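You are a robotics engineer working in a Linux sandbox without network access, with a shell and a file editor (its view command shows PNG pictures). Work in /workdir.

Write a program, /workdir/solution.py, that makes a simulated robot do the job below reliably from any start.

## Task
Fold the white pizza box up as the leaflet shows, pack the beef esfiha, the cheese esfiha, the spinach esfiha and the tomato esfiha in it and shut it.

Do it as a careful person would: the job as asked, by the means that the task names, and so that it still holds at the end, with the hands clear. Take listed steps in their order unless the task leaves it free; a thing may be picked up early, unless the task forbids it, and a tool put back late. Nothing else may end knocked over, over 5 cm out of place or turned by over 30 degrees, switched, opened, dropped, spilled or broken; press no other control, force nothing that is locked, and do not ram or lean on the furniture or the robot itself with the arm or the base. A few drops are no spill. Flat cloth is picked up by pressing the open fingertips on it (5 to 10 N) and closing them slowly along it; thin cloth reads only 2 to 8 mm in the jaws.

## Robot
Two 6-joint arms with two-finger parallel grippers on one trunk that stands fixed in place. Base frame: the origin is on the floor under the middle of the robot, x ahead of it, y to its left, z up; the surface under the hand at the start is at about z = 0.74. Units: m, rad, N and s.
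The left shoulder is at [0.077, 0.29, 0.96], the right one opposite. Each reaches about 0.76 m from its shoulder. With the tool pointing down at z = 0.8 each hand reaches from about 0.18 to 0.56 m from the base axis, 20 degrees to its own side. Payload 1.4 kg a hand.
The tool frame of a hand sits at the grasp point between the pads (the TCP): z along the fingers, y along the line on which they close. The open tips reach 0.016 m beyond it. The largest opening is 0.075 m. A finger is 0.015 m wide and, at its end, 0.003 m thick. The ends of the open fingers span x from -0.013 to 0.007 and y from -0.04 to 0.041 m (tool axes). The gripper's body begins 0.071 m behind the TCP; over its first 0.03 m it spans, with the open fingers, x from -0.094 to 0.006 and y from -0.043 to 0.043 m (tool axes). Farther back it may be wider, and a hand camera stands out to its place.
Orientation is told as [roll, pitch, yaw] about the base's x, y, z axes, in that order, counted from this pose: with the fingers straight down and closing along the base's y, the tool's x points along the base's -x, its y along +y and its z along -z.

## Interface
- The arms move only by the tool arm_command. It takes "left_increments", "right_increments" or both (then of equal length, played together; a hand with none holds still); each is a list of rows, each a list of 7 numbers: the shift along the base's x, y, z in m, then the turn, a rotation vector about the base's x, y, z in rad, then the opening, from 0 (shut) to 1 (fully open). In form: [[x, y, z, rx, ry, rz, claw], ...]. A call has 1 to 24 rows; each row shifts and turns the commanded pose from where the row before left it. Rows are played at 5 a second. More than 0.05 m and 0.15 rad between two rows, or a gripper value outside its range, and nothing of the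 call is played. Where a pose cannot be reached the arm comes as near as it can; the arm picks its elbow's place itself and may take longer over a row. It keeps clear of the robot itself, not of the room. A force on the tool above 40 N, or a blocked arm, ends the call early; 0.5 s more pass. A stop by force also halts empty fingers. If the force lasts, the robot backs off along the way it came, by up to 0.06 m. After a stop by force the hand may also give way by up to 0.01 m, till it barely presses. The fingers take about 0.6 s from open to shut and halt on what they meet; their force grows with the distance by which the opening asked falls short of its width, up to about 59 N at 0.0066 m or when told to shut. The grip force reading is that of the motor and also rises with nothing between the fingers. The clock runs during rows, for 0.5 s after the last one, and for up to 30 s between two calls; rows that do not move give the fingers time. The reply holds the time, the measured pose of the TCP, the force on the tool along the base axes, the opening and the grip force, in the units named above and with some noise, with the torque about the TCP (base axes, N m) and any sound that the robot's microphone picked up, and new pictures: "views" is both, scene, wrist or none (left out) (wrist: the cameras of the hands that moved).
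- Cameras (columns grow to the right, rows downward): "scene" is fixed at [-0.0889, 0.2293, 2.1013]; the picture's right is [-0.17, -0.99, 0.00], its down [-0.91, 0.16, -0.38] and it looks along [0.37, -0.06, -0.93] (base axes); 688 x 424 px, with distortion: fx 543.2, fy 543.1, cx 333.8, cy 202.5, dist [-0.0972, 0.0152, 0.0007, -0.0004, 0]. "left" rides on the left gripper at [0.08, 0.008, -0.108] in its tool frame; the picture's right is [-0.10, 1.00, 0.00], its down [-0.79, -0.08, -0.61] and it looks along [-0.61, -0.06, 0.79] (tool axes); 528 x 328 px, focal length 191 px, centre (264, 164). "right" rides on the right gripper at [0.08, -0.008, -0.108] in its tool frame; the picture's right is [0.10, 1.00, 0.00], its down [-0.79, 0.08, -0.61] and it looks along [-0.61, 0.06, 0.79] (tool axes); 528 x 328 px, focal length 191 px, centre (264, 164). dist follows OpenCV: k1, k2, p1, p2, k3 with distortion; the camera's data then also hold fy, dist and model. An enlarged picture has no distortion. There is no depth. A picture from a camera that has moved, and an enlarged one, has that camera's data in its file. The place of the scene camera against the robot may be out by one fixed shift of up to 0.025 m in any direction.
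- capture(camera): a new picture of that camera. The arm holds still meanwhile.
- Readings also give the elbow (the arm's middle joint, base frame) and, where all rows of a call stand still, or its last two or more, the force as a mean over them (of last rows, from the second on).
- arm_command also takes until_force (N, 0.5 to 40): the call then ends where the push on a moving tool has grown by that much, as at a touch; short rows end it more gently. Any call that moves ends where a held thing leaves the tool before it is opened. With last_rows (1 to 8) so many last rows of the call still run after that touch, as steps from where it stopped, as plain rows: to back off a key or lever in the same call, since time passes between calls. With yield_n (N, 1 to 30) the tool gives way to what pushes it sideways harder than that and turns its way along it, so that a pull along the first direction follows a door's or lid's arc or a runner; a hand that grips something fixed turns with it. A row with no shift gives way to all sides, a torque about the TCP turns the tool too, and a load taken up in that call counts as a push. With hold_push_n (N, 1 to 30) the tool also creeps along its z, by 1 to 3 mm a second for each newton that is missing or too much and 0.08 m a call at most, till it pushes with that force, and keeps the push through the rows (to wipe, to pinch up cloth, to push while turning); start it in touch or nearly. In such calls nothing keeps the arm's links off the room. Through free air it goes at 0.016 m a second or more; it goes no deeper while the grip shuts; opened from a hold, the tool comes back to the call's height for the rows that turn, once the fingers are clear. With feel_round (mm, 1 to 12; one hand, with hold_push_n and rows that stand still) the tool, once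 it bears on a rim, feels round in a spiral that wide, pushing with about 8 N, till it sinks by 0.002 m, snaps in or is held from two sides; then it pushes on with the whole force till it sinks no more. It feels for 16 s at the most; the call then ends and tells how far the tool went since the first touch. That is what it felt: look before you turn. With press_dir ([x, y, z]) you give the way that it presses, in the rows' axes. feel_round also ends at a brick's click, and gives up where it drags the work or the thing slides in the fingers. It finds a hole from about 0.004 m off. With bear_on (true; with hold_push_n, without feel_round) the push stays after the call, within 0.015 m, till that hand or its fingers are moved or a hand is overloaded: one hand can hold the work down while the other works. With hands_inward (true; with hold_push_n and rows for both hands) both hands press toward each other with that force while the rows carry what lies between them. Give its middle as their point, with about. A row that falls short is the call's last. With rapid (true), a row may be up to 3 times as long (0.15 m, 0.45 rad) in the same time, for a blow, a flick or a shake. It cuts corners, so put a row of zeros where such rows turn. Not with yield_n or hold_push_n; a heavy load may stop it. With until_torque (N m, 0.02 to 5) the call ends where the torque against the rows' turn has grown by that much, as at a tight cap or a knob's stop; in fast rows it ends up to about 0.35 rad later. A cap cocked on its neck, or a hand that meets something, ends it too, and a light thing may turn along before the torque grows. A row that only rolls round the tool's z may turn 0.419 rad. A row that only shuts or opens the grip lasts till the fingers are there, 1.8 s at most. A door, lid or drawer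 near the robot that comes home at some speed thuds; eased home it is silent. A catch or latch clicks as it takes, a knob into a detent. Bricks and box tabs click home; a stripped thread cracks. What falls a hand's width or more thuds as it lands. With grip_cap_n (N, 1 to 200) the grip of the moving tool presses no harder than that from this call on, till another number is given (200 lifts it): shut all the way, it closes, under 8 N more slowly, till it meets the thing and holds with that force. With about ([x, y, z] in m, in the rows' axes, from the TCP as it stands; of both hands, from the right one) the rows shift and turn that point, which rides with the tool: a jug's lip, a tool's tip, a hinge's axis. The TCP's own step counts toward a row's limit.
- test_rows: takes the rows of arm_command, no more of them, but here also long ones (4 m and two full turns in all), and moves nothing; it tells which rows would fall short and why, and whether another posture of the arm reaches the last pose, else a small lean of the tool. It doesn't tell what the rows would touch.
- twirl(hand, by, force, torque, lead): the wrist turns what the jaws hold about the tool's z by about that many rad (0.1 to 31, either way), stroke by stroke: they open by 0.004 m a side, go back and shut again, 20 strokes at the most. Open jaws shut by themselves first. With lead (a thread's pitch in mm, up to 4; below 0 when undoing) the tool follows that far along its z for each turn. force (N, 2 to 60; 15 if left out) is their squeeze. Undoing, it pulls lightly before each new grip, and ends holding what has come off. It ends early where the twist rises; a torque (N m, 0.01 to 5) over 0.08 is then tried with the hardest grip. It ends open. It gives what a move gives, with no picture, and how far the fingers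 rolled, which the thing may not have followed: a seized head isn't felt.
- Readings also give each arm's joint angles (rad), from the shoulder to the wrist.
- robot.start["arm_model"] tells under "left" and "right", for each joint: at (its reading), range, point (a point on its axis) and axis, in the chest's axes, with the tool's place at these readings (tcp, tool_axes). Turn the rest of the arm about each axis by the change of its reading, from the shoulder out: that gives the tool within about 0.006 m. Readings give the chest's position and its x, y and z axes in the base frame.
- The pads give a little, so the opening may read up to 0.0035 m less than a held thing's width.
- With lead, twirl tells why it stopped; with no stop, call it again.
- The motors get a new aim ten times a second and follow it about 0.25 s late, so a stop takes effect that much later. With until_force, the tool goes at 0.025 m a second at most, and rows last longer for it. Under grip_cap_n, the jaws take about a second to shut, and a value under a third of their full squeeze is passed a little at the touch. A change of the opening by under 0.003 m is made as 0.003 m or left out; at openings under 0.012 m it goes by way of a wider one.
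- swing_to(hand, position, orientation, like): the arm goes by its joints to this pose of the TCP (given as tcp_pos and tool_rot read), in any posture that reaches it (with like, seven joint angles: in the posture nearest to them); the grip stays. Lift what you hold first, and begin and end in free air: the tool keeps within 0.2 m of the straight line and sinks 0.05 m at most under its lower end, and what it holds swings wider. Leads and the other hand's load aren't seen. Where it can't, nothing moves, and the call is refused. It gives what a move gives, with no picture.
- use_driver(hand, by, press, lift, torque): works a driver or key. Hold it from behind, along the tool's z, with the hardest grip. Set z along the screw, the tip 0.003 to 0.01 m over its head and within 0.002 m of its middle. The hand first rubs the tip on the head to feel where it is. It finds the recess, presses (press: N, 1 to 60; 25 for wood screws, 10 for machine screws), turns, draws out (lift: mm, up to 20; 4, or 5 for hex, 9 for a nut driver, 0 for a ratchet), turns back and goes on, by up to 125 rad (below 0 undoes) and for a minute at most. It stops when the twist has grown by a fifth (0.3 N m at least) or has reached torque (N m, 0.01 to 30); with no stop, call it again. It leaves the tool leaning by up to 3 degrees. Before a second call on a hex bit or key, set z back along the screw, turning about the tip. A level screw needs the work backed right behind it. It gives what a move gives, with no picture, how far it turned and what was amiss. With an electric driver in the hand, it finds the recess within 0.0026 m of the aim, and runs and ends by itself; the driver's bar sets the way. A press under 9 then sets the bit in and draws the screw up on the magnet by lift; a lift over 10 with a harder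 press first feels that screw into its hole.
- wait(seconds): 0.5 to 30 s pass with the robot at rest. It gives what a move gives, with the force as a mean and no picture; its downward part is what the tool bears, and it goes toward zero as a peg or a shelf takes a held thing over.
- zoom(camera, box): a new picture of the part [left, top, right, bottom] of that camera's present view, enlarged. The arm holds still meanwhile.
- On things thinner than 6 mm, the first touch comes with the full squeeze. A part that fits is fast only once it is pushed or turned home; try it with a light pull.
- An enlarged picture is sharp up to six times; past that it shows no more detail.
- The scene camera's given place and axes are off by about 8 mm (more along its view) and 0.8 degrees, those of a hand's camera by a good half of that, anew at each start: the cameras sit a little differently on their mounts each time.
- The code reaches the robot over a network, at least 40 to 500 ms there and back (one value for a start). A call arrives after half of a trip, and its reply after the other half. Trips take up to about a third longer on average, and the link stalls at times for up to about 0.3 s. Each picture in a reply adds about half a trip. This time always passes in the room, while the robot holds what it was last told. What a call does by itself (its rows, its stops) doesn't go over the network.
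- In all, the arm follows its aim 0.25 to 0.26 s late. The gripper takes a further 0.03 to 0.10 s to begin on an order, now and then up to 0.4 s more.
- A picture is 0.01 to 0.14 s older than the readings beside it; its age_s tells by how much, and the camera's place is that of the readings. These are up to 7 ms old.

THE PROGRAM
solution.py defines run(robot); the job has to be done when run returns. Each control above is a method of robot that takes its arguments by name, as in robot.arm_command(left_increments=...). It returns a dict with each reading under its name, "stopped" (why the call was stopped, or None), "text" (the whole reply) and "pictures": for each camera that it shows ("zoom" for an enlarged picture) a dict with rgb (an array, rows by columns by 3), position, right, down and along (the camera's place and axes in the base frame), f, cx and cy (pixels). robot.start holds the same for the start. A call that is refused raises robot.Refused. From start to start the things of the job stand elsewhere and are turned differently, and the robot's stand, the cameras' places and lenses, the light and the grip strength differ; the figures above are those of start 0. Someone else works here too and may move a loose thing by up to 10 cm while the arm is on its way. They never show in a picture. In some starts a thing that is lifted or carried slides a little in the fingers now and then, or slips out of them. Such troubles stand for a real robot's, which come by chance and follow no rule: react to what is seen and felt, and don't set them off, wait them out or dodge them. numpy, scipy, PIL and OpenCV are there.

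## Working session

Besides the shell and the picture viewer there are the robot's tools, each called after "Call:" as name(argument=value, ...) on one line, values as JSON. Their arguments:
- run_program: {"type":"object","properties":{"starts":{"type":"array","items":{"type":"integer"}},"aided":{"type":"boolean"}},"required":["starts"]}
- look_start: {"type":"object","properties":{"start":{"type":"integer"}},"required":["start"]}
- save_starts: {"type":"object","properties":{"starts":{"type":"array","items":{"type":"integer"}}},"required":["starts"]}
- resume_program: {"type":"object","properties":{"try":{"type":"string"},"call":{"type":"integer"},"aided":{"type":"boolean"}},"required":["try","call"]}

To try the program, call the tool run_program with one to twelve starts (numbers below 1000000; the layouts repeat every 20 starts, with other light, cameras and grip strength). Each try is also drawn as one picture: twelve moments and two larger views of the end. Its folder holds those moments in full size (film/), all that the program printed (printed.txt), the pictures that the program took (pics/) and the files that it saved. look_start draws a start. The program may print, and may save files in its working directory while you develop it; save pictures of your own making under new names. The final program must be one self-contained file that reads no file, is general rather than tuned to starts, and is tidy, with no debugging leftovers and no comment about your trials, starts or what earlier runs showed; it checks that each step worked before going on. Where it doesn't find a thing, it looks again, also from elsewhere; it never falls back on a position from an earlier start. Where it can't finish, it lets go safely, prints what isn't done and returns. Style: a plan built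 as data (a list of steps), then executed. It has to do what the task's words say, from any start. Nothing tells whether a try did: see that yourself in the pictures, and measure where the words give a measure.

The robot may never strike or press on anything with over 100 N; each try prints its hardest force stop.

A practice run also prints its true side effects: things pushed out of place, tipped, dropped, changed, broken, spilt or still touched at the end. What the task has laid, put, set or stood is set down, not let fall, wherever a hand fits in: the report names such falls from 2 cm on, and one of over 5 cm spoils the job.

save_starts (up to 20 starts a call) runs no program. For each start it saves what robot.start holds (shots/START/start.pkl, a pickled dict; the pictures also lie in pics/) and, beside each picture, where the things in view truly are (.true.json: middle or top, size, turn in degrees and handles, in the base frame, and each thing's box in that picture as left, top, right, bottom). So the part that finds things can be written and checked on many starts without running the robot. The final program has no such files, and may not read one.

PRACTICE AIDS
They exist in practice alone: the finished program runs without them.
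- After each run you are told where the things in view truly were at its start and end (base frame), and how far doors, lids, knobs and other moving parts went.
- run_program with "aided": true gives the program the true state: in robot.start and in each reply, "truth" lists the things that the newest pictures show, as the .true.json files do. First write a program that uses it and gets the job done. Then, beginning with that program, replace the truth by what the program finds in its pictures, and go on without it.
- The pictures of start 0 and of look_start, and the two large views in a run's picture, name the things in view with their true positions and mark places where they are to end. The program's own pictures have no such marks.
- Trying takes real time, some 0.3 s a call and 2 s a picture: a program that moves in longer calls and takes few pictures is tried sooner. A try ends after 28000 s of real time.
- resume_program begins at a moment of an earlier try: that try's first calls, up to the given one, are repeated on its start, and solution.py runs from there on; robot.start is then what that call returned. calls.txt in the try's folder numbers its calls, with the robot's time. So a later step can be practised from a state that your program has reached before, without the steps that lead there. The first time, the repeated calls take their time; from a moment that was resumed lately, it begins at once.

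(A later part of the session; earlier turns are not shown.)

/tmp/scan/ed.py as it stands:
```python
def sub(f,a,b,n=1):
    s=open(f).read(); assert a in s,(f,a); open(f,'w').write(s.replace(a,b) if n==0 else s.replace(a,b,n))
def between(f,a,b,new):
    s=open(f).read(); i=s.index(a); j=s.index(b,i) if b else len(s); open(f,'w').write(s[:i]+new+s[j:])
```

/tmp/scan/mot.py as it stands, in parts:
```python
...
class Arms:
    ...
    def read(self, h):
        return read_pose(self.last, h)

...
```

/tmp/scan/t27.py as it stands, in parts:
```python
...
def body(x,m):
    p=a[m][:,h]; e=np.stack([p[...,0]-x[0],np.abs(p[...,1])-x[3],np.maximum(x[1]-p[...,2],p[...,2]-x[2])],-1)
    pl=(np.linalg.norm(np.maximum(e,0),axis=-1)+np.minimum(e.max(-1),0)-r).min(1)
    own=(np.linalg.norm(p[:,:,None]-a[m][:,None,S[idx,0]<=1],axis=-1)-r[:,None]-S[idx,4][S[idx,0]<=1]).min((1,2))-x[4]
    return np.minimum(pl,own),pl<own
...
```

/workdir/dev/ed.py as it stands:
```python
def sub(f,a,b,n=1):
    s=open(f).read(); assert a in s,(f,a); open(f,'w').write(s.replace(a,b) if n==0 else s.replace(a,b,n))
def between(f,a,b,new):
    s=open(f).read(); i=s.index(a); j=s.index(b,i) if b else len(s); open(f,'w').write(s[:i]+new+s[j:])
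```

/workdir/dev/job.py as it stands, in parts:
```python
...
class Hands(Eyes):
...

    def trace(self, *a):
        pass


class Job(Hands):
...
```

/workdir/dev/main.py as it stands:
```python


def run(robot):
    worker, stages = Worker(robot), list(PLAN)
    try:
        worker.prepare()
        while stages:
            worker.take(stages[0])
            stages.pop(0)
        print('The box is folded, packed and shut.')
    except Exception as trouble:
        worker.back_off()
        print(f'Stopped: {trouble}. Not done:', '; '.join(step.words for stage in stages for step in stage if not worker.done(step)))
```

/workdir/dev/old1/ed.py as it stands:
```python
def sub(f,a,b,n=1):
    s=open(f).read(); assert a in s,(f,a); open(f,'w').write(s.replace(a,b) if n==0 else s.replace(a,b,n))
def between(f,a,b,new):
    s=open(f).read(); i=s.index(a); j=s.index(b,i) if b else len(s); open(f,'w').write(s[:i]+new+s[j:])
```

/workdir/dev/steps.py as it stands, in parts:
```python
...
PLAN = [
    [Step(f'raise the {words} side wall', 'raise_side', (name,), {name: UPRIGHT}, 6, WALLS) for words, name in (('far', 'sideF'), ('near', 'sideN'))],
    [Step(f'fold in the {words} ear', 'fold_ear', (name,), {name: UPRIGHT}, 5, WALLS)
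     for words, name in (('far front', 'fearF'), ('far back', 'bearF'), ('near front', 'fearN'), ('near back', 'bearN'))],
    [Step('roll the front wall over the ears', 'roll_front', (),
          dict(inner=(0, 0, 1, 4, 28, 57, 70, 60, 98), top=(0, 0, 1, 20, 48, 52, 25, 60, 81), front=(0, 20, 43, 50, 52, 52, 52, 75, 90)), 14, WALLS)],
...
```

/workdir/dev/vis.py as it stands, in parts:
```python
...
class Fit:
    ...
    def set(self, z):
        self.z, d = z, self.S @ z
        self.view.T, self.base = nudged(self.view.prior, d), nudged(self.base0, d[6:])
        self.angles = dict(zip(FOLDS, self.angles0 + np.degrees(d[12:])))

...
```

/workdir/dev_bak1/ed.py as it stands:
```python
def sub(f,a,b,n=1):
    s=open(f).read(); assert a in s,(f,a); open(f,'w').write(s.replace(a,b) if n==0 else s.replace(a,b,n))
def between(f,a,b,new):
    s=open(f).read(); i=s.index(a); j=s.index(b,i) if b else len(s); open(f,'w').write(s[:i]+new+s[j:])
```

```bash
cd /workdir/dev; cat b.sh; cat kin.py model.py find.py
```

```text
#!/bin/bash
cd /workdir/dev
cat kin.py model.py vis.py world.py space.py find.py rig.py eyes.py job.py steps.py devlib.py devrig.py "$@" | grep -vE '^from (devrig|kin|vis|model|job|devlib|world|rig|food|seq|space|find|eyes|steps) import' > ../solution.py
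python3 -m py_compile ../solution.py
import re
from collections import namedtuple
from contextlib import suppress
from copy import copy
from functools import lru_cache, reduce

import cv2
import numpy as np
from scipy.ndimage import binary_fill_holes, maximum_filter1d
from scipy.spatial import ConvexHull, cKDTree
from scipy.spatial.transform import Rotation

DEG = np.pi / 180
UP = np.array([0., 0., 1.])
DOWN = np.diag([-1., 1., -1.])
JOINTS = [0, 1, 3, 4, 5, 6]


def vec(*a):
    return np.array(a, float)


def unit(v):
    return np.asarray(v, float) / np.linalg.norm(v)


def dot(a, b):
    return (a * b).sum(-1)


def grid(*axes):
    """All combinations of the values, one a row."""
    return np.stack(np.meshgrid(*axes, indexing='ij'), -1).reshape(-1, len(axes)).astype(float)


def rot(turn):
    turn = np.array(turn, float)
    return Rotation.from_rotvec(turn.reshape(-1, 3)).as_matrix().reshape(turn.shape[:-1] + (3, 3))


def spin(axis, degrees):
    return rot(np.multiply.outer(np.radians(degrees), axis))


def rotvec(R):
    return Rotation.from_matrix(R).as_rotvec()


def pose(R=np.eye(3), p=(0, 0, 0)):
    T = np.zeros(np.broadcast_shapes(R.shape[:-2], np.shape(p)[:-1]) + (4, 4))
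    T[..., :3, :3], T[..., :3, 3], T[..., 3, 3] = R, p, 1
    return T


def inv(T):
    return np.linalg.inv(T)


def apply(T, pts):
    pts = np.asarray(pts, float)
    return pts @ np.swapaxes(T[..., :3, :3], -1, -2) + (T[..., :3, 3] if pts.ndim == 1 else T[..., None, :3, 3])


def turn_about(point, axis, angle):
    R = rot(np.multiply.outer(angle, axis))
    return pose(R, point - R @ point)


def moved(T, by):
    return pose(T[..., :3, :3], T[..., :3, 3] + by)


def placed(R, point, at):
    """The tool pose that puts a point of the hand at a place."""
    return pose(R, at - (R @ np.asarray(point)[..., None])[..., 0])


def down(yaw=0., tilt=0., toward=0.):
    """Fingers down, turned by yaw, then leant so that they point toward a compass direction (degrees)."""
    return spin(UP, toward) @ spin((0, -1, 0), tilt) @ spin(UP, np.subtract(yaw, toward)) @ DOWN


def read_pose(reply, hand):
    return pose(Rotation.from_euler('xyz', reply[hand + '_tool_rot']).as_matrix() @ DOWN, reply[hand + '_tcp_pos'])


class Chain:
    """Kinematics of one arm, from the robot's own model: a turret, three parallel joints, a side joint and a roll."""

    def __init__(self, start, hand):
        model = start['arm_model'][hand]
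        self.at, self.range = np.array(model['at'])[JOINTS], np.array(model['range'])[JOINTS]
        self.range[2, 0] = .3
        self.points = np.array(model['point'])[JOINTS] + start['chest position']
        self.axes = np.array([unit(model['axis'][j]) for j in JOINTS])
        u, _, vt = np.linalg.svd(np.array(model['tool_axes']).T)
        self.tool = pose(u @ vt, np.array(model['tcp']) + start['chest position'])
        self.upright = self.frames(vec(0, 0, 0, 0, np.pi / 2, 0))
        self.stack = np.array([apply(f, p) for f, p in zip(self.upright, self.points)])
        self.stack[4, 0], self.stack[5] = self.stack[5, 0], (self.upright[5] @ self.tool)[:3, 3]

    def frames(self, q):
        T, out = np.eye(4), []
        for j in range(6):
            T = T @ turn_about(self.points[j], self.axes[j], q[..., j] - self.at[j])
            out.append(T)
        return out

    def forward(self, q):
        return self.frames(q)[5] @ self.tool

    def jacobian(self, q, point):
        """How a point that rides on the hand shifts, and how the hand turns, with each joint."""
        F = self.frames(q)
        axes = np.stack([f[..., :3, :3] @ a for f, a in zip(F, self.axes)], -1)
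        points = np.stack([apply(f, p) for f, p in zip(F, self.points)], -1)
        return np.concatenate([np.cross(axes, point[..., None] - points, axis=-2), axes], -2)

    def solve(self, T):
        """The joint angles for tool poses, and the reach that is to spare."""
        out, upper, fore, wrist, hand = np.diff(self.stack, axis=0)
        x, y, z, p = np.moveaxis(T[..., :3, :], -1, 0)
        to = p - hand[2] * z - hand[0] * x - self.stack[0]
        heading = np.arctan2(to[..., 1], to[..., 0])
        ahead = np.stack([np.cos(heading), np.sin(heading), 0 * heading], -1)
        side, pitch = np.cross(UP, ahead), np.arctan2(dot(z, ahead), z[..., 2])
        a, b = dot(to, ahead) - out[0] - wrist[2] * np.sin(pitch), to[..., 2] - out[2] - wrist[2] * np.cos(pitch)
        l1, l2 = upper[2], np.linalg.norm(fore)
        bend = np.arccos(np.clip((a * a + b * b - l1 * l1 - l2 * l2) / (2 * l1 * l2), -1, 1))
        lean = np.arctan2(a, b) - np.arctan2(l2 * np.sin(bend), l1 + l2 * np.cos(bend))
        elbow = bend + np.arctan2(-fore[0], fore[2])
        pin = ahead * np.cos(pitch)[..., None] - UP * np.sin(pitch)[..., None]
        sense = np.sign(self.axes[0][2])
        q = [sense * heading, lean, elbow, (pitch - lean - elbow + np.pi) % (2 * np.pi) - np.pi,
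             np.arccos(np.clip(sense * dot(z, side), -1, 1)), sense * np.arctan2(-dot(pin, y), dot(pin, x))]
        return np.stack(q, -1), l1 + l2 - np.hypot(a, b)
from kin import *

TABLE = 0.74
CARD = 0.003
RING = vec(0, .2361, 0)


def _panels():
    """The die-cut in mm: name -> (parent, hinge point, hinge axis, outline). u across, v toward the lid."""
    def both(half):
        return half + [(-u, v) for u, v in half[::-1]]
    P = {
        'base': (None, (0, 0), (1, 0), both([(91.5, -96.6), (91.5, 96.6)])),
        'front': ('base', (0, -96.6), (-1, 0), both([(91.6, -144.5), (91.6, -96.6)])),
        'top': ('front', (0, -144.5), (-1, 0), both([(88.5, -151.4), (88.5, -144.5)])),
        'inner': ('top', (0, -151.4), (-1, 0), both([(33, -197), (35, -200), (65.5, -200), (67.5, -197), (85.8, -197), (88.5, -151.4)])),
        'back': ('base', (0, 96.6), (1, 0), both([(90.4, 96.6), (90.4, 144.7)])),
        'lid': ('back', (0, 144.7), (1, 0), both([(87, 144.7), (87, 327.5)])),
        'flap': ('lid', (0, 327.5), (1, 0), both([(82, 327.5), (70.6, 366.7)])),
    }
    for s, tag in ((-1, 'N'), (1, 'F')):
        def side(pts):
            return [(s * u, v) for u, v in pts][::s]
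        P['side' + tag] = ('base', (s * 91.5, 0), (0, -s), side([(91.5, -93.3), (139.2, -93.3), (139.2, 93.3), (91.5, 93.3)]))
        P['fear' + tag] = ('side' + tag, (s * 116, -93.2), (-1, 0), side([(94.3, -152.8), (127, -152.8), (137.3, -133), (137.3, -93.2), (94.3, -93.2)]))
        P['bear' + tag] = ('side' + tag, (s * 116, 93.2), (1, 0), side([(94.3, 93.2), (137.3, 93.2), (137.3, 128.4), (127.2, 148.4), (94.3, 148.4)]))
        P['wing' + tag] = ('lid', (s * 87, 236), (0, -s), side([(87, 150.8), (94.5, 152.2), (103, 157.8), (110.7, 166.9), (119, 179.3), (126.6, 194), (126.6, 304.5), (87, 320)]))
    return {k: (p, vec(*h, 0) / 1000, vec(*a, 0), np.array(o, float) / 1000) for k, (p, h, a, o) in P.items()}


PANELS = _panels()
FOLDS = [k for k in PANELS if k != 'base']


def panel_poses(base, angles):
    """Pose of each panel's middle plane (flat coordinates -> world); angles in degrees."""
    out = {'base': base}
    for name in FOLDS:
        parent, point, axis, _ = PANELS[name]
        out[name] = out[parent] @ turn_about(point, axis, np.radians(angles.get(name, 0)))
    return out


def box_pose(x, y, yaw):
    return pose(spin(UP, np.degrees(yaw)), np.stack([x, y, 0 * x + TABLE + CARD / 2], -1))


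def hand_shapes(opening):
    """Convex parts of a hand, in tool coordinates."""
    cuts = [grid((-.006, .007), (0, .002), (.016,)), grid((-.036, .007), (0, .008), (-.014,)),
            np.r_[grid((-.075, .008), (0,), (-.05,)), grid((-.075, -.004), (.035,), (-.055,))], grid((-.094, .008), (0, .035), (-.068,))]
    fingers = [(np.r_[a, b] + [0, opening / 2, 0]) * [1, s, 1] for a, b in zip(cuts, cuts[1:]) for s in (-1, 1)]
    rails = np.r_[grid((-.094, .008), (-.065, .065), (-.061,)), grid((-.094, .008), (-.052, .052), (-.085,))]
    return fingers + [rails, grid((-.09, -.012), (-.033, .033), (-.085, -.18)),
                      grid((-.02, .08), (-.012, .012), (-.125, -.135)), grid((.06, .116), (-.03, .03), (-.088, -.146))]
from space import *

FOOD_RADIUS, FOOD_HEIGHT, FOOD_FLOOR = .027, .017, TABLE + .004
# Each filling's red less green and green less blue, as shares of the crust's red less blue. Glare leaves these as they are.
FILLINGS = {'beef': (.4, .1), 'cheese': (.3, 1), 'spinach': (-.4, .45), 'tomato': (1.15, .1)}
FOOD_POINTS = np.vstack([spin(UP, np.arange(0, 360, 15)) @ vec(r, 0, FOOD_HEIGHT) for r in (.009, .018, FOOD_RADIUS)])
TRAY = vec(.15, .0775)
TRAY_CORNERS = vec((1, 1, 1), (-1, 1, 1), (-1, -1, 1), (1, -1, 1)) * (*TRAY, .006)
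TRAY_SIDES = np.roll(TRAY_CORNERS, -1, 0) - TRAY_CORNERS
TRAY_RIM = (TRAY_CORNERS[:, None] + TRAY_SIDES[:, None] * np.linspace(.01, .99, 30)[:, None]).reshape(-1, 3)


def brightening(views, xs, things):
    """How much brighter the bare table gets at each x, for each y in each view; nan where it is not seen."""
    ys, steps = np.arange(-.35, .62, .005), []
    bare = cKDTree(things[:, :2]).query(grid(xs, ys), distance_upper_bound=.012)[0].reshape(len(xs), -1) > 1
    for v in views:
        (before, seen), (behind, seen_too) = (v.from_above(xs + d, ys, TABLE) for d in (-.005, .005))
        steps.append(np.where(seen & seen_too & bare, np.clip(np.log((behind.mean(2) + 10) / (before.mean(2) + 10)), -.7, .7), np.nan))
    return np.hstack(steps)


def foot_of_stands(views, card):
    """Where the bright leaflets rise from the table behind the card, or None."""
    xs = np.arange(card[:, 0].max() - .01, .95, .002)
    steps = brightening(views, xs, card)
    step = np.nansum(steps, 1) / (np.isfinite(steps).sum(1) + 25)
    return xs[step.argmax()] if step.max() > .15 else None


def table_edge(views, things, far):
    """Where the table's top follows on its dark front; the robot's own front if no edge is to be seen."""
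    xs = np.arange(.17, far - .3, .002)
    steps = brightening(views, xs, things)
    nearly = maximum_filter1d(np.nan_to_num(steps), 5, axis=0)
    step = vec(*(np.percentile(row[seen], 35) if seen.sum() > 30 else 0 for row, seen in zip(nearly, np.isfinite(steps))))
    return xs[step > .9 * step.max()].mean() if step.max() > .305 else PLATFORM[1][0]


def find_food(view, far):
    """The esfihas that a view shows whole and not too aslant: filling -> place. They are the round blots of colour of their size."""
    step = .0015
    xs, ys = np.arange(.1, far + .04, step), np.arange(-.55, .45, step)
    rgb, seen = view.from_above(xs, ys, FOOD_FLOOR + FOOD_HEIGHT * .55)
    light = rgb.sum(2)
    rgb = (rgb + 4) / np.median(rgb[seen & (light >= np.percentile(light[seen], 80))] + 4, axis=0)
    blots = binary_fill_holes(cv2.morphologyEx(np.uint8((rgb.min(2) < .7 * rgb.max(2)) & seen), cv2.MORPH_CLOSE, np.ones((5, 5))))
    offsets = grid(*[np.arange(-25, 26)] * 2).reshape(51, 51, 2) * step
    r = np.linalg.norm(offsets, axis=2) / FOOD_RADIUS
    disc, round_it = r < .95, (r > 1.15) & (r < 1.35)
    match = cv2.filter2D(np.float32(blots), -1, np.float32(disc / disc.sum() - round_it / round_it.sum()))[25:-25, 25:-25]
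    found = {}
    while match.max() > .6:
        i, j = np.unravel_index(match.argmax(), match.shape)
        match[max(i - 25, 0):i + 26, max(j - 25, 0):j + 26] = 0
        patch = np.s_[i:i + 51, j:j + 51]
        off = offsets[blots[patch] & (r < 1.3)].mean(0)
        at = np.r_[off + (xs[i + 25], ys[j + 25]), FOOD_FLOOR]
        ray = unit(at - view.T[:3, 3])
        on_top = np.linalg.norm(offsets - off + ray[:2] / ray[2] * FOOD_HEIGHT * .4, axis=2) / FOOD_RADIUS
        filling, crust = (np.median(rgb[patch][part], axis=0) for part in (on_top < .55, (on_top > .8) & (on_top < .97)))
        if seen[patch][r < 1].mean() > .93 and ray[2] < -.55 and .65 < crust[1] / crust[0] < 1 and crust[2] < .9 * crust[1]:
            hue = -np.diff(filling) / (crust[0] - crust[2])
            found.setdefault(min(FILLINGS, key=lambda k: np.linalg.norm(hue - FILLINGS[k])), at)
    return found


def find_tray(view, food):
    """The tray's pose: where its outline lies best on the view's edges, under the esfihas."""
    g = grid(*[np.arange(-.09, .091, .006)] * 2, np.radians(np.arange(-90, 90, 3)))
    places = box_pose(*(g + np.r_[food.mean(0)[:2], 0]).T)
    places = places[(np.abs(apply(inv(places), food)[..., :2]) < TRAY - .02).all((1, 2))]
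    return best_places(view, places, TRAY_RIM, np.repeat(TRAY_SIDES, 30, 0), np.zeros(120, bool), .008, 1)[0] if len(places) else None


def lies_still(before, after, at):
    """Whether the esfiha that one view shows at this place lies there in another view too, however aslant. It goes by hue, which shadows don't change."""
    def hues(view, reach):
        steps = np.arange(-reach, reach + 1) * .002
        rgb = view.from_above(at[0] + steps, at[1] + steps, FOOD_FLOOR + FOOD_HEIGHT * .6)[0]
        return np.diff(rgb) / (rgb.mean(2, keepdims=True) + 20)
    then = hues(before, 15)
    unlike = cv2.matchTemplate(hues(after, 40), then, cv2.TM_SQDIFF) / (then ** 2).sum()
    return unlike.min() < .4 and np.linalg.norm(vec(*np.unravel_index(unlike.argmin(), unlike.shape)) - 25) * .002 < .009
```

```bash
cd /workdir/dev; cat > final.py <<'EOF'
import re, ast, sys
HEAD = '''"""Folds a flat pizza box as its leaflet shows, packs four esfihas in it and shuts it.

The plan is the list PLAN near the end. The hands' cameras fit a model of the die-cut card to each picture, which gives the
box's place, the angle of every fold and the errors of the soft arms. Each step makes room for itself, is carried out, and is
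checked in a new picture; one that has not worked is tried again in another way. Lengths are in m unless told otherwise.
"""
'''
PARTS = [('kin', 'Poses and arms'), ('model', 'The shapes of the card and the hands'), ('vis', 'Fitting the card to pictures'),
         ('world', 'What is believed of the arms and the box'), ('space', 'Room for the arms'), ('find', 'Finding the other things'),
         ('rig', 'Moving'), ('eyes', 'Looking'), ('job', 'Working the card'), ('steps', 'The plan'), ('main', None)]
out = HEAD
for name, title in PARTS:
    s = open(f'/workdir/dev/{name}.py').read()
    s = re.sub(r'^from (kin|vis|model|job|world|rig|space|find|eyes|steps) import \*\n+', '', s, flags=re.M)
    s = re.sub(r'^ *self\.trace\(.*\n', '', s, flags=re.M)
    s = s.replace('\n    def trace(self, *a):\n        pass\n', '')
    if name == 'kin':
        i = s.index('DEG =')
        out, s = out + s[:i].rstrip() + '\n', s[i:]
    out += '\n\n' + (f'# ---- {title} ----\n\n' if title else '') + s.strip('\n') + '\n'
assert 'trace' not in out
open('/workdir/solution.py' if len(sys.argv) < 2 else sys.argv[1], 'w').write(out)
tree = ast.parse(out)
for f in ast.walk(tree):
    if isinstance(f, ast.FunctionDef):
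        st = {n.id for n in ast.walk(f) if isinstance(n, ast.Name) and isinstance(n.ctx, ast.Store)} | {a.arg for a in f.args.args}
        ld = {n.id for n in ast.walk(f) if isinstance(n, ast.Name) and isinstance(n.ctx, ast.Load)}
        if st - ld - {'_', 'self'}: print('unused in', f.name, st - ld - {'_', 'self'})
words = re.findall(r'\w+', out)
names = {n.name for n in ast.walk(tree) if isinstance(n, (ast.FunctionDef, ast.ClassDef))} | {n.id for s in tree.body if isinstance(s, ast.Assign) for n in ast.walk(s) if isinstance(n, ast.Name) and isinstance(n.ctx, ast.Store)}
names |= {a.asname or a.name for n in tree.body if isinstance(n, (ast.Import, ast.ImportFrom)) for a in n.names}
names |= {n.attr for n in ast.walk(tree) if isinstance(n, ast.Attribute) and isinstance(n.ctx, ast.Store)}
print('used once', [n for n in names if words.count(n) < 2])
L = out.split('\n'); print(len(L), 'lines;', {w: sum(len(l) > w for l in L) for w in (120, 130, 140, 150, 160)})
EOF
python3 final.py /tmp/f.py; awk 'length>140 {print FILENAME": "FNR": "length}' kin.py model.py vis.py world.py space.py find.py rig.py eyes.py job.py steps.py main.py | wc -l
```

```text
used once ['run']
1854 lines; {120: 145, 130: 89, 140: 57, 150: 25, 160: 10}
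59
```

```bash
cd /workdir/dev; cat > wrap.py <<'EOF'
import ast, io, re, textwrap, tokenize
LIMIT = 120
RANK = {'for': 0, ',': 1, 'if': 1.2, 'else': 1.1, 'or': 1.3, 'and': 1.4, '|': 2, '&': 2.1, '+': 2.5, '-': 2.5, '*': 3.2, '/': 3.2, '@': 3.2, '<': 1.9, '>': 1.9}
def tokens(src):
    stack, prev = [], None
    for t in tokenize.generate_tokens(io.StringIO(src).readline):
        if t.type == tokenize.OP and t.string in ')]}': stack = stack[:-1]
        yield t, stack, prev
        if t.type == tokenize.OP and t.string in '([{': stack = stack + [t.end]
        prev = t
def wrap(src):
    done = set()
    while True:
        L = src.split('\n')
        long = [i for i, l in enumerate(L) if len(l) > LIMIT and l not in done]
        if not long: return src
        i = long[0]; l = L[i]; ind = re.match(' *', l)[0]; body = l.strip()
        if body.startswith('#'):
            L[i:i + 1] = textwrap.wrap(body[2:], LIMIT, initial_indent=ind + '# ', subsequent_indent=ind + '# ')
        elif body.startswith('"""') or i < 8:
            L[i:i + 1] = textwrap.wrap(body, LIMIT, initial_indent=ind, subsequent_indent=ind)
        elif '  # ' in l:
            code, c = l.split('  # '); L[i:i + 1] = [ind + '# ' + c, code]
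        else:
            toks = [(t, s, p) for t, s, p in tokens(src) if t.start[0] == i + 1]
            m = re.match(r' *(return |yield |(?:el)?if |while |[\w\[\], .:]+? [-+*]?= )', l); head = m.end() if m and not toks[0][1] else None
            options = []
            for t, stack, p in toks[1:]:
                if t.string not in RANK or t.type == tokenize.STRING: continue
                if t.string != ',' and l[t.end[1]:t.end[1] + 1] != ' ': continue
                at = t.end[1] if t.string == ',' else t.start[1]
                a, b = l[:at].rstrip(), l[at:].strip()
                if not b: continue
                if stack: col = stack[-1][1]
                elif head and at > head:
                    col = head + 1; a = a[:head] + '(' + a[head:]
                    b = b[:-1] + '):' if b.endswith(':') else b + ')'
                else: continue
                b = ' ' * col + b
                if len(a) > LIMIT or len(b) >= len(l) - 6: continue
                cost = 3 * (len(stack) - len(toks[0][1])) + RANK[t.string] + 1.8 * (not stack) + 5 * (len(b) > LIMIT) + abs(len(a) - len(b)) / 45
                options.append((cost, a, b, bool(stack)))
            for cost, a, b, _ in sorted(options):
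                new = L[:i] + [a, b] + L[i + 1:]
                try:
                    if ast.dump(ast.parse('\n'.join(new))) == ast.dump(ast.parse(src)): L = new; break
                except SyntaxError: pass
            else: done.add(l); print('cannot wrap', l)
        src = '\n'.join(L)
EOF
python3 - <<'EOF'
from ed import *
sub('final.py',"assert 'trace' not in out\n","assert 'trace' not in out\nopen('/tmp/unwrapped.py','w').write(out)\nfrom wrap import wrap\nout = wrap(out)\n")
between('final.py',"The plan is the list",'"""\n\'\'\'','''The plan is the list PLAN near the end. A model of the die-cut card is fitted to the pictures of the hands' cameras,
which gives the box's place, the angle of every fold and the errors of the soft arms. Each step makes room for itself,
is carried out, and is checked in a new picture; one that has not worked is tried again in another way.
Lengths are in m and angles of folds in degrees, unless told otherwise.
''')
EOF
time python3 final.py /tmp/f.py; diff /tmp/unwrapped.py /tmp/f.py | grep '^>' | cut -c3- | head -170
```

```text
cannot wrap         P[m], out[m], up[m], next_up[RIM_BEYOND == name] = apply(T, RIM_POINT[m]), RIM_OUT[m] @ T[:3, :3].T, T[:3, 2], T[:3, 2]
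used once ['run']
2001 lines; {120: 1, 130: 0, 140: 0, 150: 0, 160: 0}
        'inner': ('top', (0, -151.4), (-1, 0),
                  both([(33, -197), (35, -200), (65.5, -200), (67.5, -197), (85.8, -197), (88.5, -151.4)])),
        P['side' + tag] = ('base', (s * 91.5, 0), (0, -s),
                           side([(91.5, -93.3), (139.2, -93.3), (139.2, 93.3), (91.5, 93.3)]))
        P['fear' + tag] = ('side' + tag, (s * 116, -93.2), (-1, 0),
                           side([(94.3, -152.8), (127, -152.8), (137.3, -133), (137.3, -93.2), (94.3, -93.2)]))
        P['bear' + tag] = ('side' + tag, (s * 116, 93.2), (1, 0),
                           side([(94.3, 93.2), (137.3, 93.2), (137.3, 128.4), (127.2, 148.4), (94.3, 148.4)]))
        P['wing' + tag] = ('lid', (s * 87, 236), (0, -s),
                           side([(87, 150.8), (94.5, 152.2), (103, 157.8), (110.7, 166.9),
                                 (119, 179.3), (126.6, 194), (126.6, 304.5), (87, 320)]))
            np.r_[grid((-.075, .008), (0,), (-.05,)), grid((-.075, -.004), (.035,), (-.055,))],
            grid((-.094, .008), (0, .035), (-.068,))]
    """Points along the panels' edges, the slots and the lid's printed ring: panel, place, outward direction, and the
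    panel beyond a crease."""
    loops += [('base', vec((a, -92), (b, -92), (b, -87.7), (a, -87.7)) / 1000, -1)
              for a, b in ((32, 68.2), (-68.2, -32))]
    loops += [('lid', (spin(UP, np.arange(0, 360, 7.2)) @ vec(r, 0, 0))[:, :2] + RING[:2], sign)
              for r, sign in ((.073, 1), (.077, -1))]
    """The card's cut edges, outer creases and print that can be seen from a place: which, where, their direction, and
    whether nothing lies behind."""
    i = np.flatnonzero(RIM_CUT & (~RIM_PRINT | (dot(ray, up) > .03)) | (dot(up, next_up) < .8)
                       & (dot(ray, up) > np.maximum(dot(ray, next_up), 0)))
    gap = ((np.where(own, np.inf, card_along(poses, eye, P + across * np.maximum(dist / 64, .004)[:, None])).min(1) - 1)
           * dist)
    return dict(px=px, normal=normal, free=free, panel=RIM_PANEL[i],
                weight=np.where(RIM_CUT[i], 1, .5) / crowd, J=lens @ np.stack(moves, -1))
    at = (rim['px'][:, None, None] + s[:, None, None] * n[:, None, None]
          + vec(-1.5, 0, 1.5)[:, None] * (n[:, ::-1] * [1, -1])[:, None, None])
    line = cv2.remap(view.gray, at, None, cv2.INTER_LINEAR, borderMode=cv2.BORDER_REPLICATE).reshape(len(n), -1,
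                                                                                                     3).mean(2)
        """The fit for the best of some guesses, the first one being favoured, with its lead over those that are unlike
        it."""
        """The best of the fits that start from the belief itself and from some random searches over the whole
        spread."""
        arm = np.r_[vec(1.3, 1.5, 1.5, 3, 1.5, 3) * DEG, vec(1, 1, 1, 1, 1, .7) * DEG,
                    vec(0, .08, .15, 1, 2, 0) * DEG, PLAY, [.003] * 3, [.4 * DEG] * 3]
        masses = [(1.3, (P[1] + P[2]) / 2), (.9, (P[2] + P[3]) / 2), (.45, (P[3] + P[4]) / 2),
                  (.4, P[5]), (.7, apply(F[5] @ ch.tool, [-.04, 0, -.1]))]
        load = [np.cross(sum(9.81 * m * (c - P[j]) for m, c in masses[max(j - 1, 0):]),
                         F[j][..., :3, :3] @ ch.axes[j])[..., 2] for j in range(6)]
        """A hand's view, placed as well as is known, with the Jacobian of its pose. The joints' play is forgotten as
        they move."""
        v.A[:, i:i + 24] = np.tile(self.chain[h].jacobian(q + self.joint_error(h, q), v.T[:3, 3]),
                                   4) * self._terms(h, q).ravel()
        """Fits a view, from the present belief or from another pose and other folds of the box, with so many rounds of
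        search."""
        H[0, ARM[h]:ARM[h] + 24] = np.tile(self.chain[h].jacobian(q + self.joint_error(h, q), point)[2],
                                           4) * self._terms(h, q).ravel()
        """Places the hand's camera against the open fingertips, as most of these pictures show them: a shadow may hide
        one in some."""
# Balls (link, x, y, z, radius in mm) that stand for an upright arm and its hand; those off the middle plane come in
# pairs.
BALLS = [(1, 0, 0, 0, 56), (1, 0, 0, 90, 42), (1, 0, 0, 180, 42),
         (2, -1, 0, 270, 71), (2, -51, 0, 351, 42), (2, -55, 0, 448, 35),
         (2, -59, 0, 509, 50), (3, -122, 0, 558, 34), (3, -125, 0, 592, 33),
         (3, -139, 15, 579, 19), (4, -64, 0, 573, 32), (4, -63, 0, 595, 33),
         (5, -42, 0, -95, 26), (5, -45, 32, -70, 20), (5, -90, 57, -59, 6),
         (5, 0, 57, -61, 8), (5, -95, 12, -82, 6), (5, 86, 0, -120, 24),
BALLS = np.array([(j, x, s * y, z, r) for j, x, y, z, r in BALLS for s in ((1, -1) if y else (1,))]) / (1, 1000, 1000,
                                                                                                        1000, 1000)
        pedestal = np.linalg.norm(wrist - np.clip(wrist, ch.points[0] * (1, 1, 0) + UP * .87,
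                                                  ch.points[0] * (1, 1, 0) + UP), axis=-1) - .048
        self.body = ((np.minimum(np.minimum(platform, pedestal), shoulder.min(-1)) - r).min((0, -1))
                     - .005 - world.caution)
# Each filling's red less green and green less blue, as shares of the crust's red less blue. Glare leaves these as they
# are.
        steps.append(np.where(seen & seen_too & bare,
                              np.clip(np.log((behind.mean(2) + 10) / (before.mean(2) + 10)), -.7, .7), np.nan))
    step = vec(*(np.percentile(row[seen], 35) if seen.sum() > 30 else 0
                 for row, seen in zip(nearly, np.isfinite(steps))))
    """The esfihas that a view shows whole and not too aslant: filling -> place. They are the round blots of colour of
    their size."""
    blots = binary_fill_holes(cv2.morphologyEx(np.uint8((rgb.min(2) < .7 * rgb.max(2)) & seen),
                                               cv2.MORPH_CLOSE, np.ones((5, 5))))
    match = cv2.filter2D(np.float32(blots), -1, np.float32(disc / disc.sum() - round_it / round_it.sum()))[25:-25,
                                                                                                           25:-25]
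        filling, crust = (np.median(rgb[patch][part], axis=0)
                          for part in (on_top < .55, (on_top > .8) & (on_top < .97)))
        if (seen[patch][r < 1].mean() > .93 and ray[2] < -.55
            and .65 < crust[1] / crust[0] < 1 and crust[2] < .9 * crust[1]):
    return best_places(view, places, TRAY_RIM, np.repeat(TRAY_SIDES, 30, 0),
                       np.zeros(120, bool), .008, 1)[0] if len(places) else None
    """Whether the esfiha that one view shows at this place lies there in another view too, however aslant. It goes by
    hue, which shadows don't change."""
    return (unlike.min() < .4
            and np.linalg.norm(vec(*np.unravel_index(unlike.argmin(), unlike.shape)) - 25) * .002 < .009)
                legs[h] = (aim[:3, 3] - self.aim[h][:3, 3],
                           rotvec(aim[:3, :3] @ self.aim[h][:3, :3].T), self.grip[h], grip)
                rows[h] += [[*(s / n).tolist(), *(r / n).tolist(),
                             float(np.clip((g0 + (g1 - g0) * (i + 1) / n) / WIDE, 0, 1))] for i in range(n)]
            short = {h: (i + int(k), float(m))
                     for h, k, m in re.findall(r'(left|right) hand out of reach.*?row (\d+).*?short by ([\d.]+) m',
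                                               reply['text'])}
                    self.aim[h], self.goal[h], self.push[h], self.grip[h] = (self.world.read[h], self.world.tool(h),
                                                                             NONE, rows[h][at][6] * WIDE)
            if any(m + np.linalg.norm(np.sum(rows[h][k:i + 24] + [[0] * 7], 0)[:3]) > .009
                   for h, (k, m) in short.items()):
                    self.aim[h], self.goal[h], self.grip[h] = (reduce(nudged, played, start[h]),
                                                               self.world.tool(h), played[-1, 6] * WIDE)
        return Stance(self.world, h, self.goal[h] if T is None else T,
                      self.grip[h] if grip is None else grip, force=force)
        pts = np.vstack([card_cloud(W.base, {**W.angles, **state}, leave)
                         for state in ({},) + states] + [self.others(leave)])
            cost = (np.linalg.norm(shifts, axis=1) + vec(*steps)[:, 1] * .1
                    + np.clip(min(things[0, 0], .01) - things.min(0), 0, 1) * 30)
        ways = [(ca + cb + .3 * len(via), [qa] + via + [qb], min(ra, rb))
                for qa, ca, ra in ends[0] for qb, cb, rb in ends[1] for via in ([], [park])]
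            q = np.vstack([np.linspace(p, r, int((np.abs(r - p) / (.07, .07, .1, .13, .13, .14)).max()) + 2)[1:]
                           for p, r in zip(stops, stops[1:])])
                path = self.route(h, at[h], T, max(grips[h], grip),
                                  self.stance(other(h), at[other(h)], grips[other(h)]))
                    self.play({h: [(moved(place, UP * z), None, NONE)
                                   for z in (max((self.goal[h] - place)[2, 3], 0), .004, 0)]})
        """A view from a hand at rest. An idle hand's aim is drawn toward its reading, so that the two don't drift
        apart."""
        heading, g = self.heading(h, at), grid((-25, 0, 25), (0, 8, 16, 24, 32, 40),
                                               (-40, -20, 0, 20, 40), (1, .8, 1.25))
        cost = (((g - (0, 0, 0, 1)) ** 2 / vec(60, np.inf, 90, .4) ** 2).sum(1)
                + 8 * (1 - T[:, :3, 2] @ down(yaw, slant, yaw)[:, 2]))
        """Fits the box where it is believed to be, failing that at other places, then with other guesses at its folds.
        Gives the fit, or None."""
        places = box_pose(*grid(np.arange(.15, .7, .015), np.arange(-.15, .45, .015),
                                np.radians(np.arange(-48, 49, 4))).T)
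        looks += [('right', vec(self.far - x, y, TABLE), .22, yaw)
                  for x, y, yaw in FOOD_LOOKS] + [('left', W.base[:3, 3], .2, 0)]
        """Sees where the box stands and, looking on till a view decides it, which guess at some folds is right. The
        lid's height is seen aslant."""
            at = card_cloud(W.base, W.angles, set(PANELS) - folds if folds and k + first
                            else ()).mean(0) * (1, 1, 0) + UP * TABLE
    """In each state, in the box's axes: the middle of a panel's free edge, the way out to it and the way in which it
    folds."""
    """In each state, in the box's axes: the place on a panel's outer face this far from its hinge, the way in which it
    folds and the way out along it."""
    """Ways to set a hand across a hinge of the flat card: a place along it, either way round, tilted across it and
    along it."""
        self.name, self.along, self.flip, self.wedge, self.lean = name, *(np.asarray(a)[..., None]
                                                                          for a in (along, flip, wedge, lean))
        return spin(self.axis, -wedge) @ spin(self.out, self.lean if lean is None
                                              else lean) @ np.c_[-self.axis, self.out, -UP] @ spin(UP, 180 * self.flip)
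        """Poses in which a fingertip, so deep past the panel's edge, holds it in these states: the outer finger's pad,
        or the inner one's back."""
        """Chance additions to the cost of n ways, so that a step that has failed is not tried in just the same way
        again."""
        """Picks one of a working hand's paths, and a pose for the other hand to hold the card down meanwhile, in line
        with the push."""
        cost = (cost + self.waver(len(cost)) + squeeze(S.reach.min(1), .012)
                + squeeze(np.minimum(S.body.min(1), self.stance(h, paths[:, 0], grip, -UP * 8).body + .006), .01))
            total = cost[i] + hold_cost + np.cross(apply(holds.T, TIP) - apply(paths[i, 0], TIP),
                                                   push)[:, 2] ** 2 + np.nan_to_num(crowding)
        """For each way to take a flat panel's edge: a cost for want of table under the finger, and whether the finger
        has room beside the table."""
        x = apply(self.world.base,
                  edge[:, None] + grid((-.012, .012), (-.012, .022)) @ np.array([grasp.axis, grasp.out]))[..., 0]
        """Checks that a hand has got to its pose: one that is far off has met more resistance, or less, than the card
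        offers."""
        return list(zip(poses, np.broadcast_to(grips, len(poses)),
                        np.broadcast_to(forces, (len(poses), 3)) @ self.world.base[:3, :3].T))
        """Lifts a flat panel: one corner of a fingertip raises its cut edge a little by friction, and the other corner
        is rolled under it."""
        self.work(h, moved(outside, UP * .0007 - np.outer((0, 3, 7, 7, 7, 7, 7, 7), grasp.out / 1000)),
                  np.outer((0, 0, 0, .2, .4, .6, .8, 1), -grasp.out * push) - UP)
        self.work(h, moved(poses[0], np.outer((10, 10, 3, 0, 0, 0, 0, 0), grasp.out / 1000)
                           + np.outer((.02, 0, 0, 0, 0, 0, 0, 0), UP)),
                  np.outer((0, 0, 0, .2, .4, .6, .8, 1), -grasp.out * push))
        """Gets under a flat panel's edge and holds the panel so far over, and for so long, that it springs back to
        upright."""
        paths = self.in_world(np.concatenate([first, ways.pushing(states, depth, grips / 2)[:, [0, 5, 10, 15, 20, 23]]],
                                             1))
        plans = [(*self.pair(h, paths, cost, .05, ways.out[0] * vec(-.005, .01, .025), vs,
real	0m25.960s
user	0m25.061s
sys	0m0.892s
```

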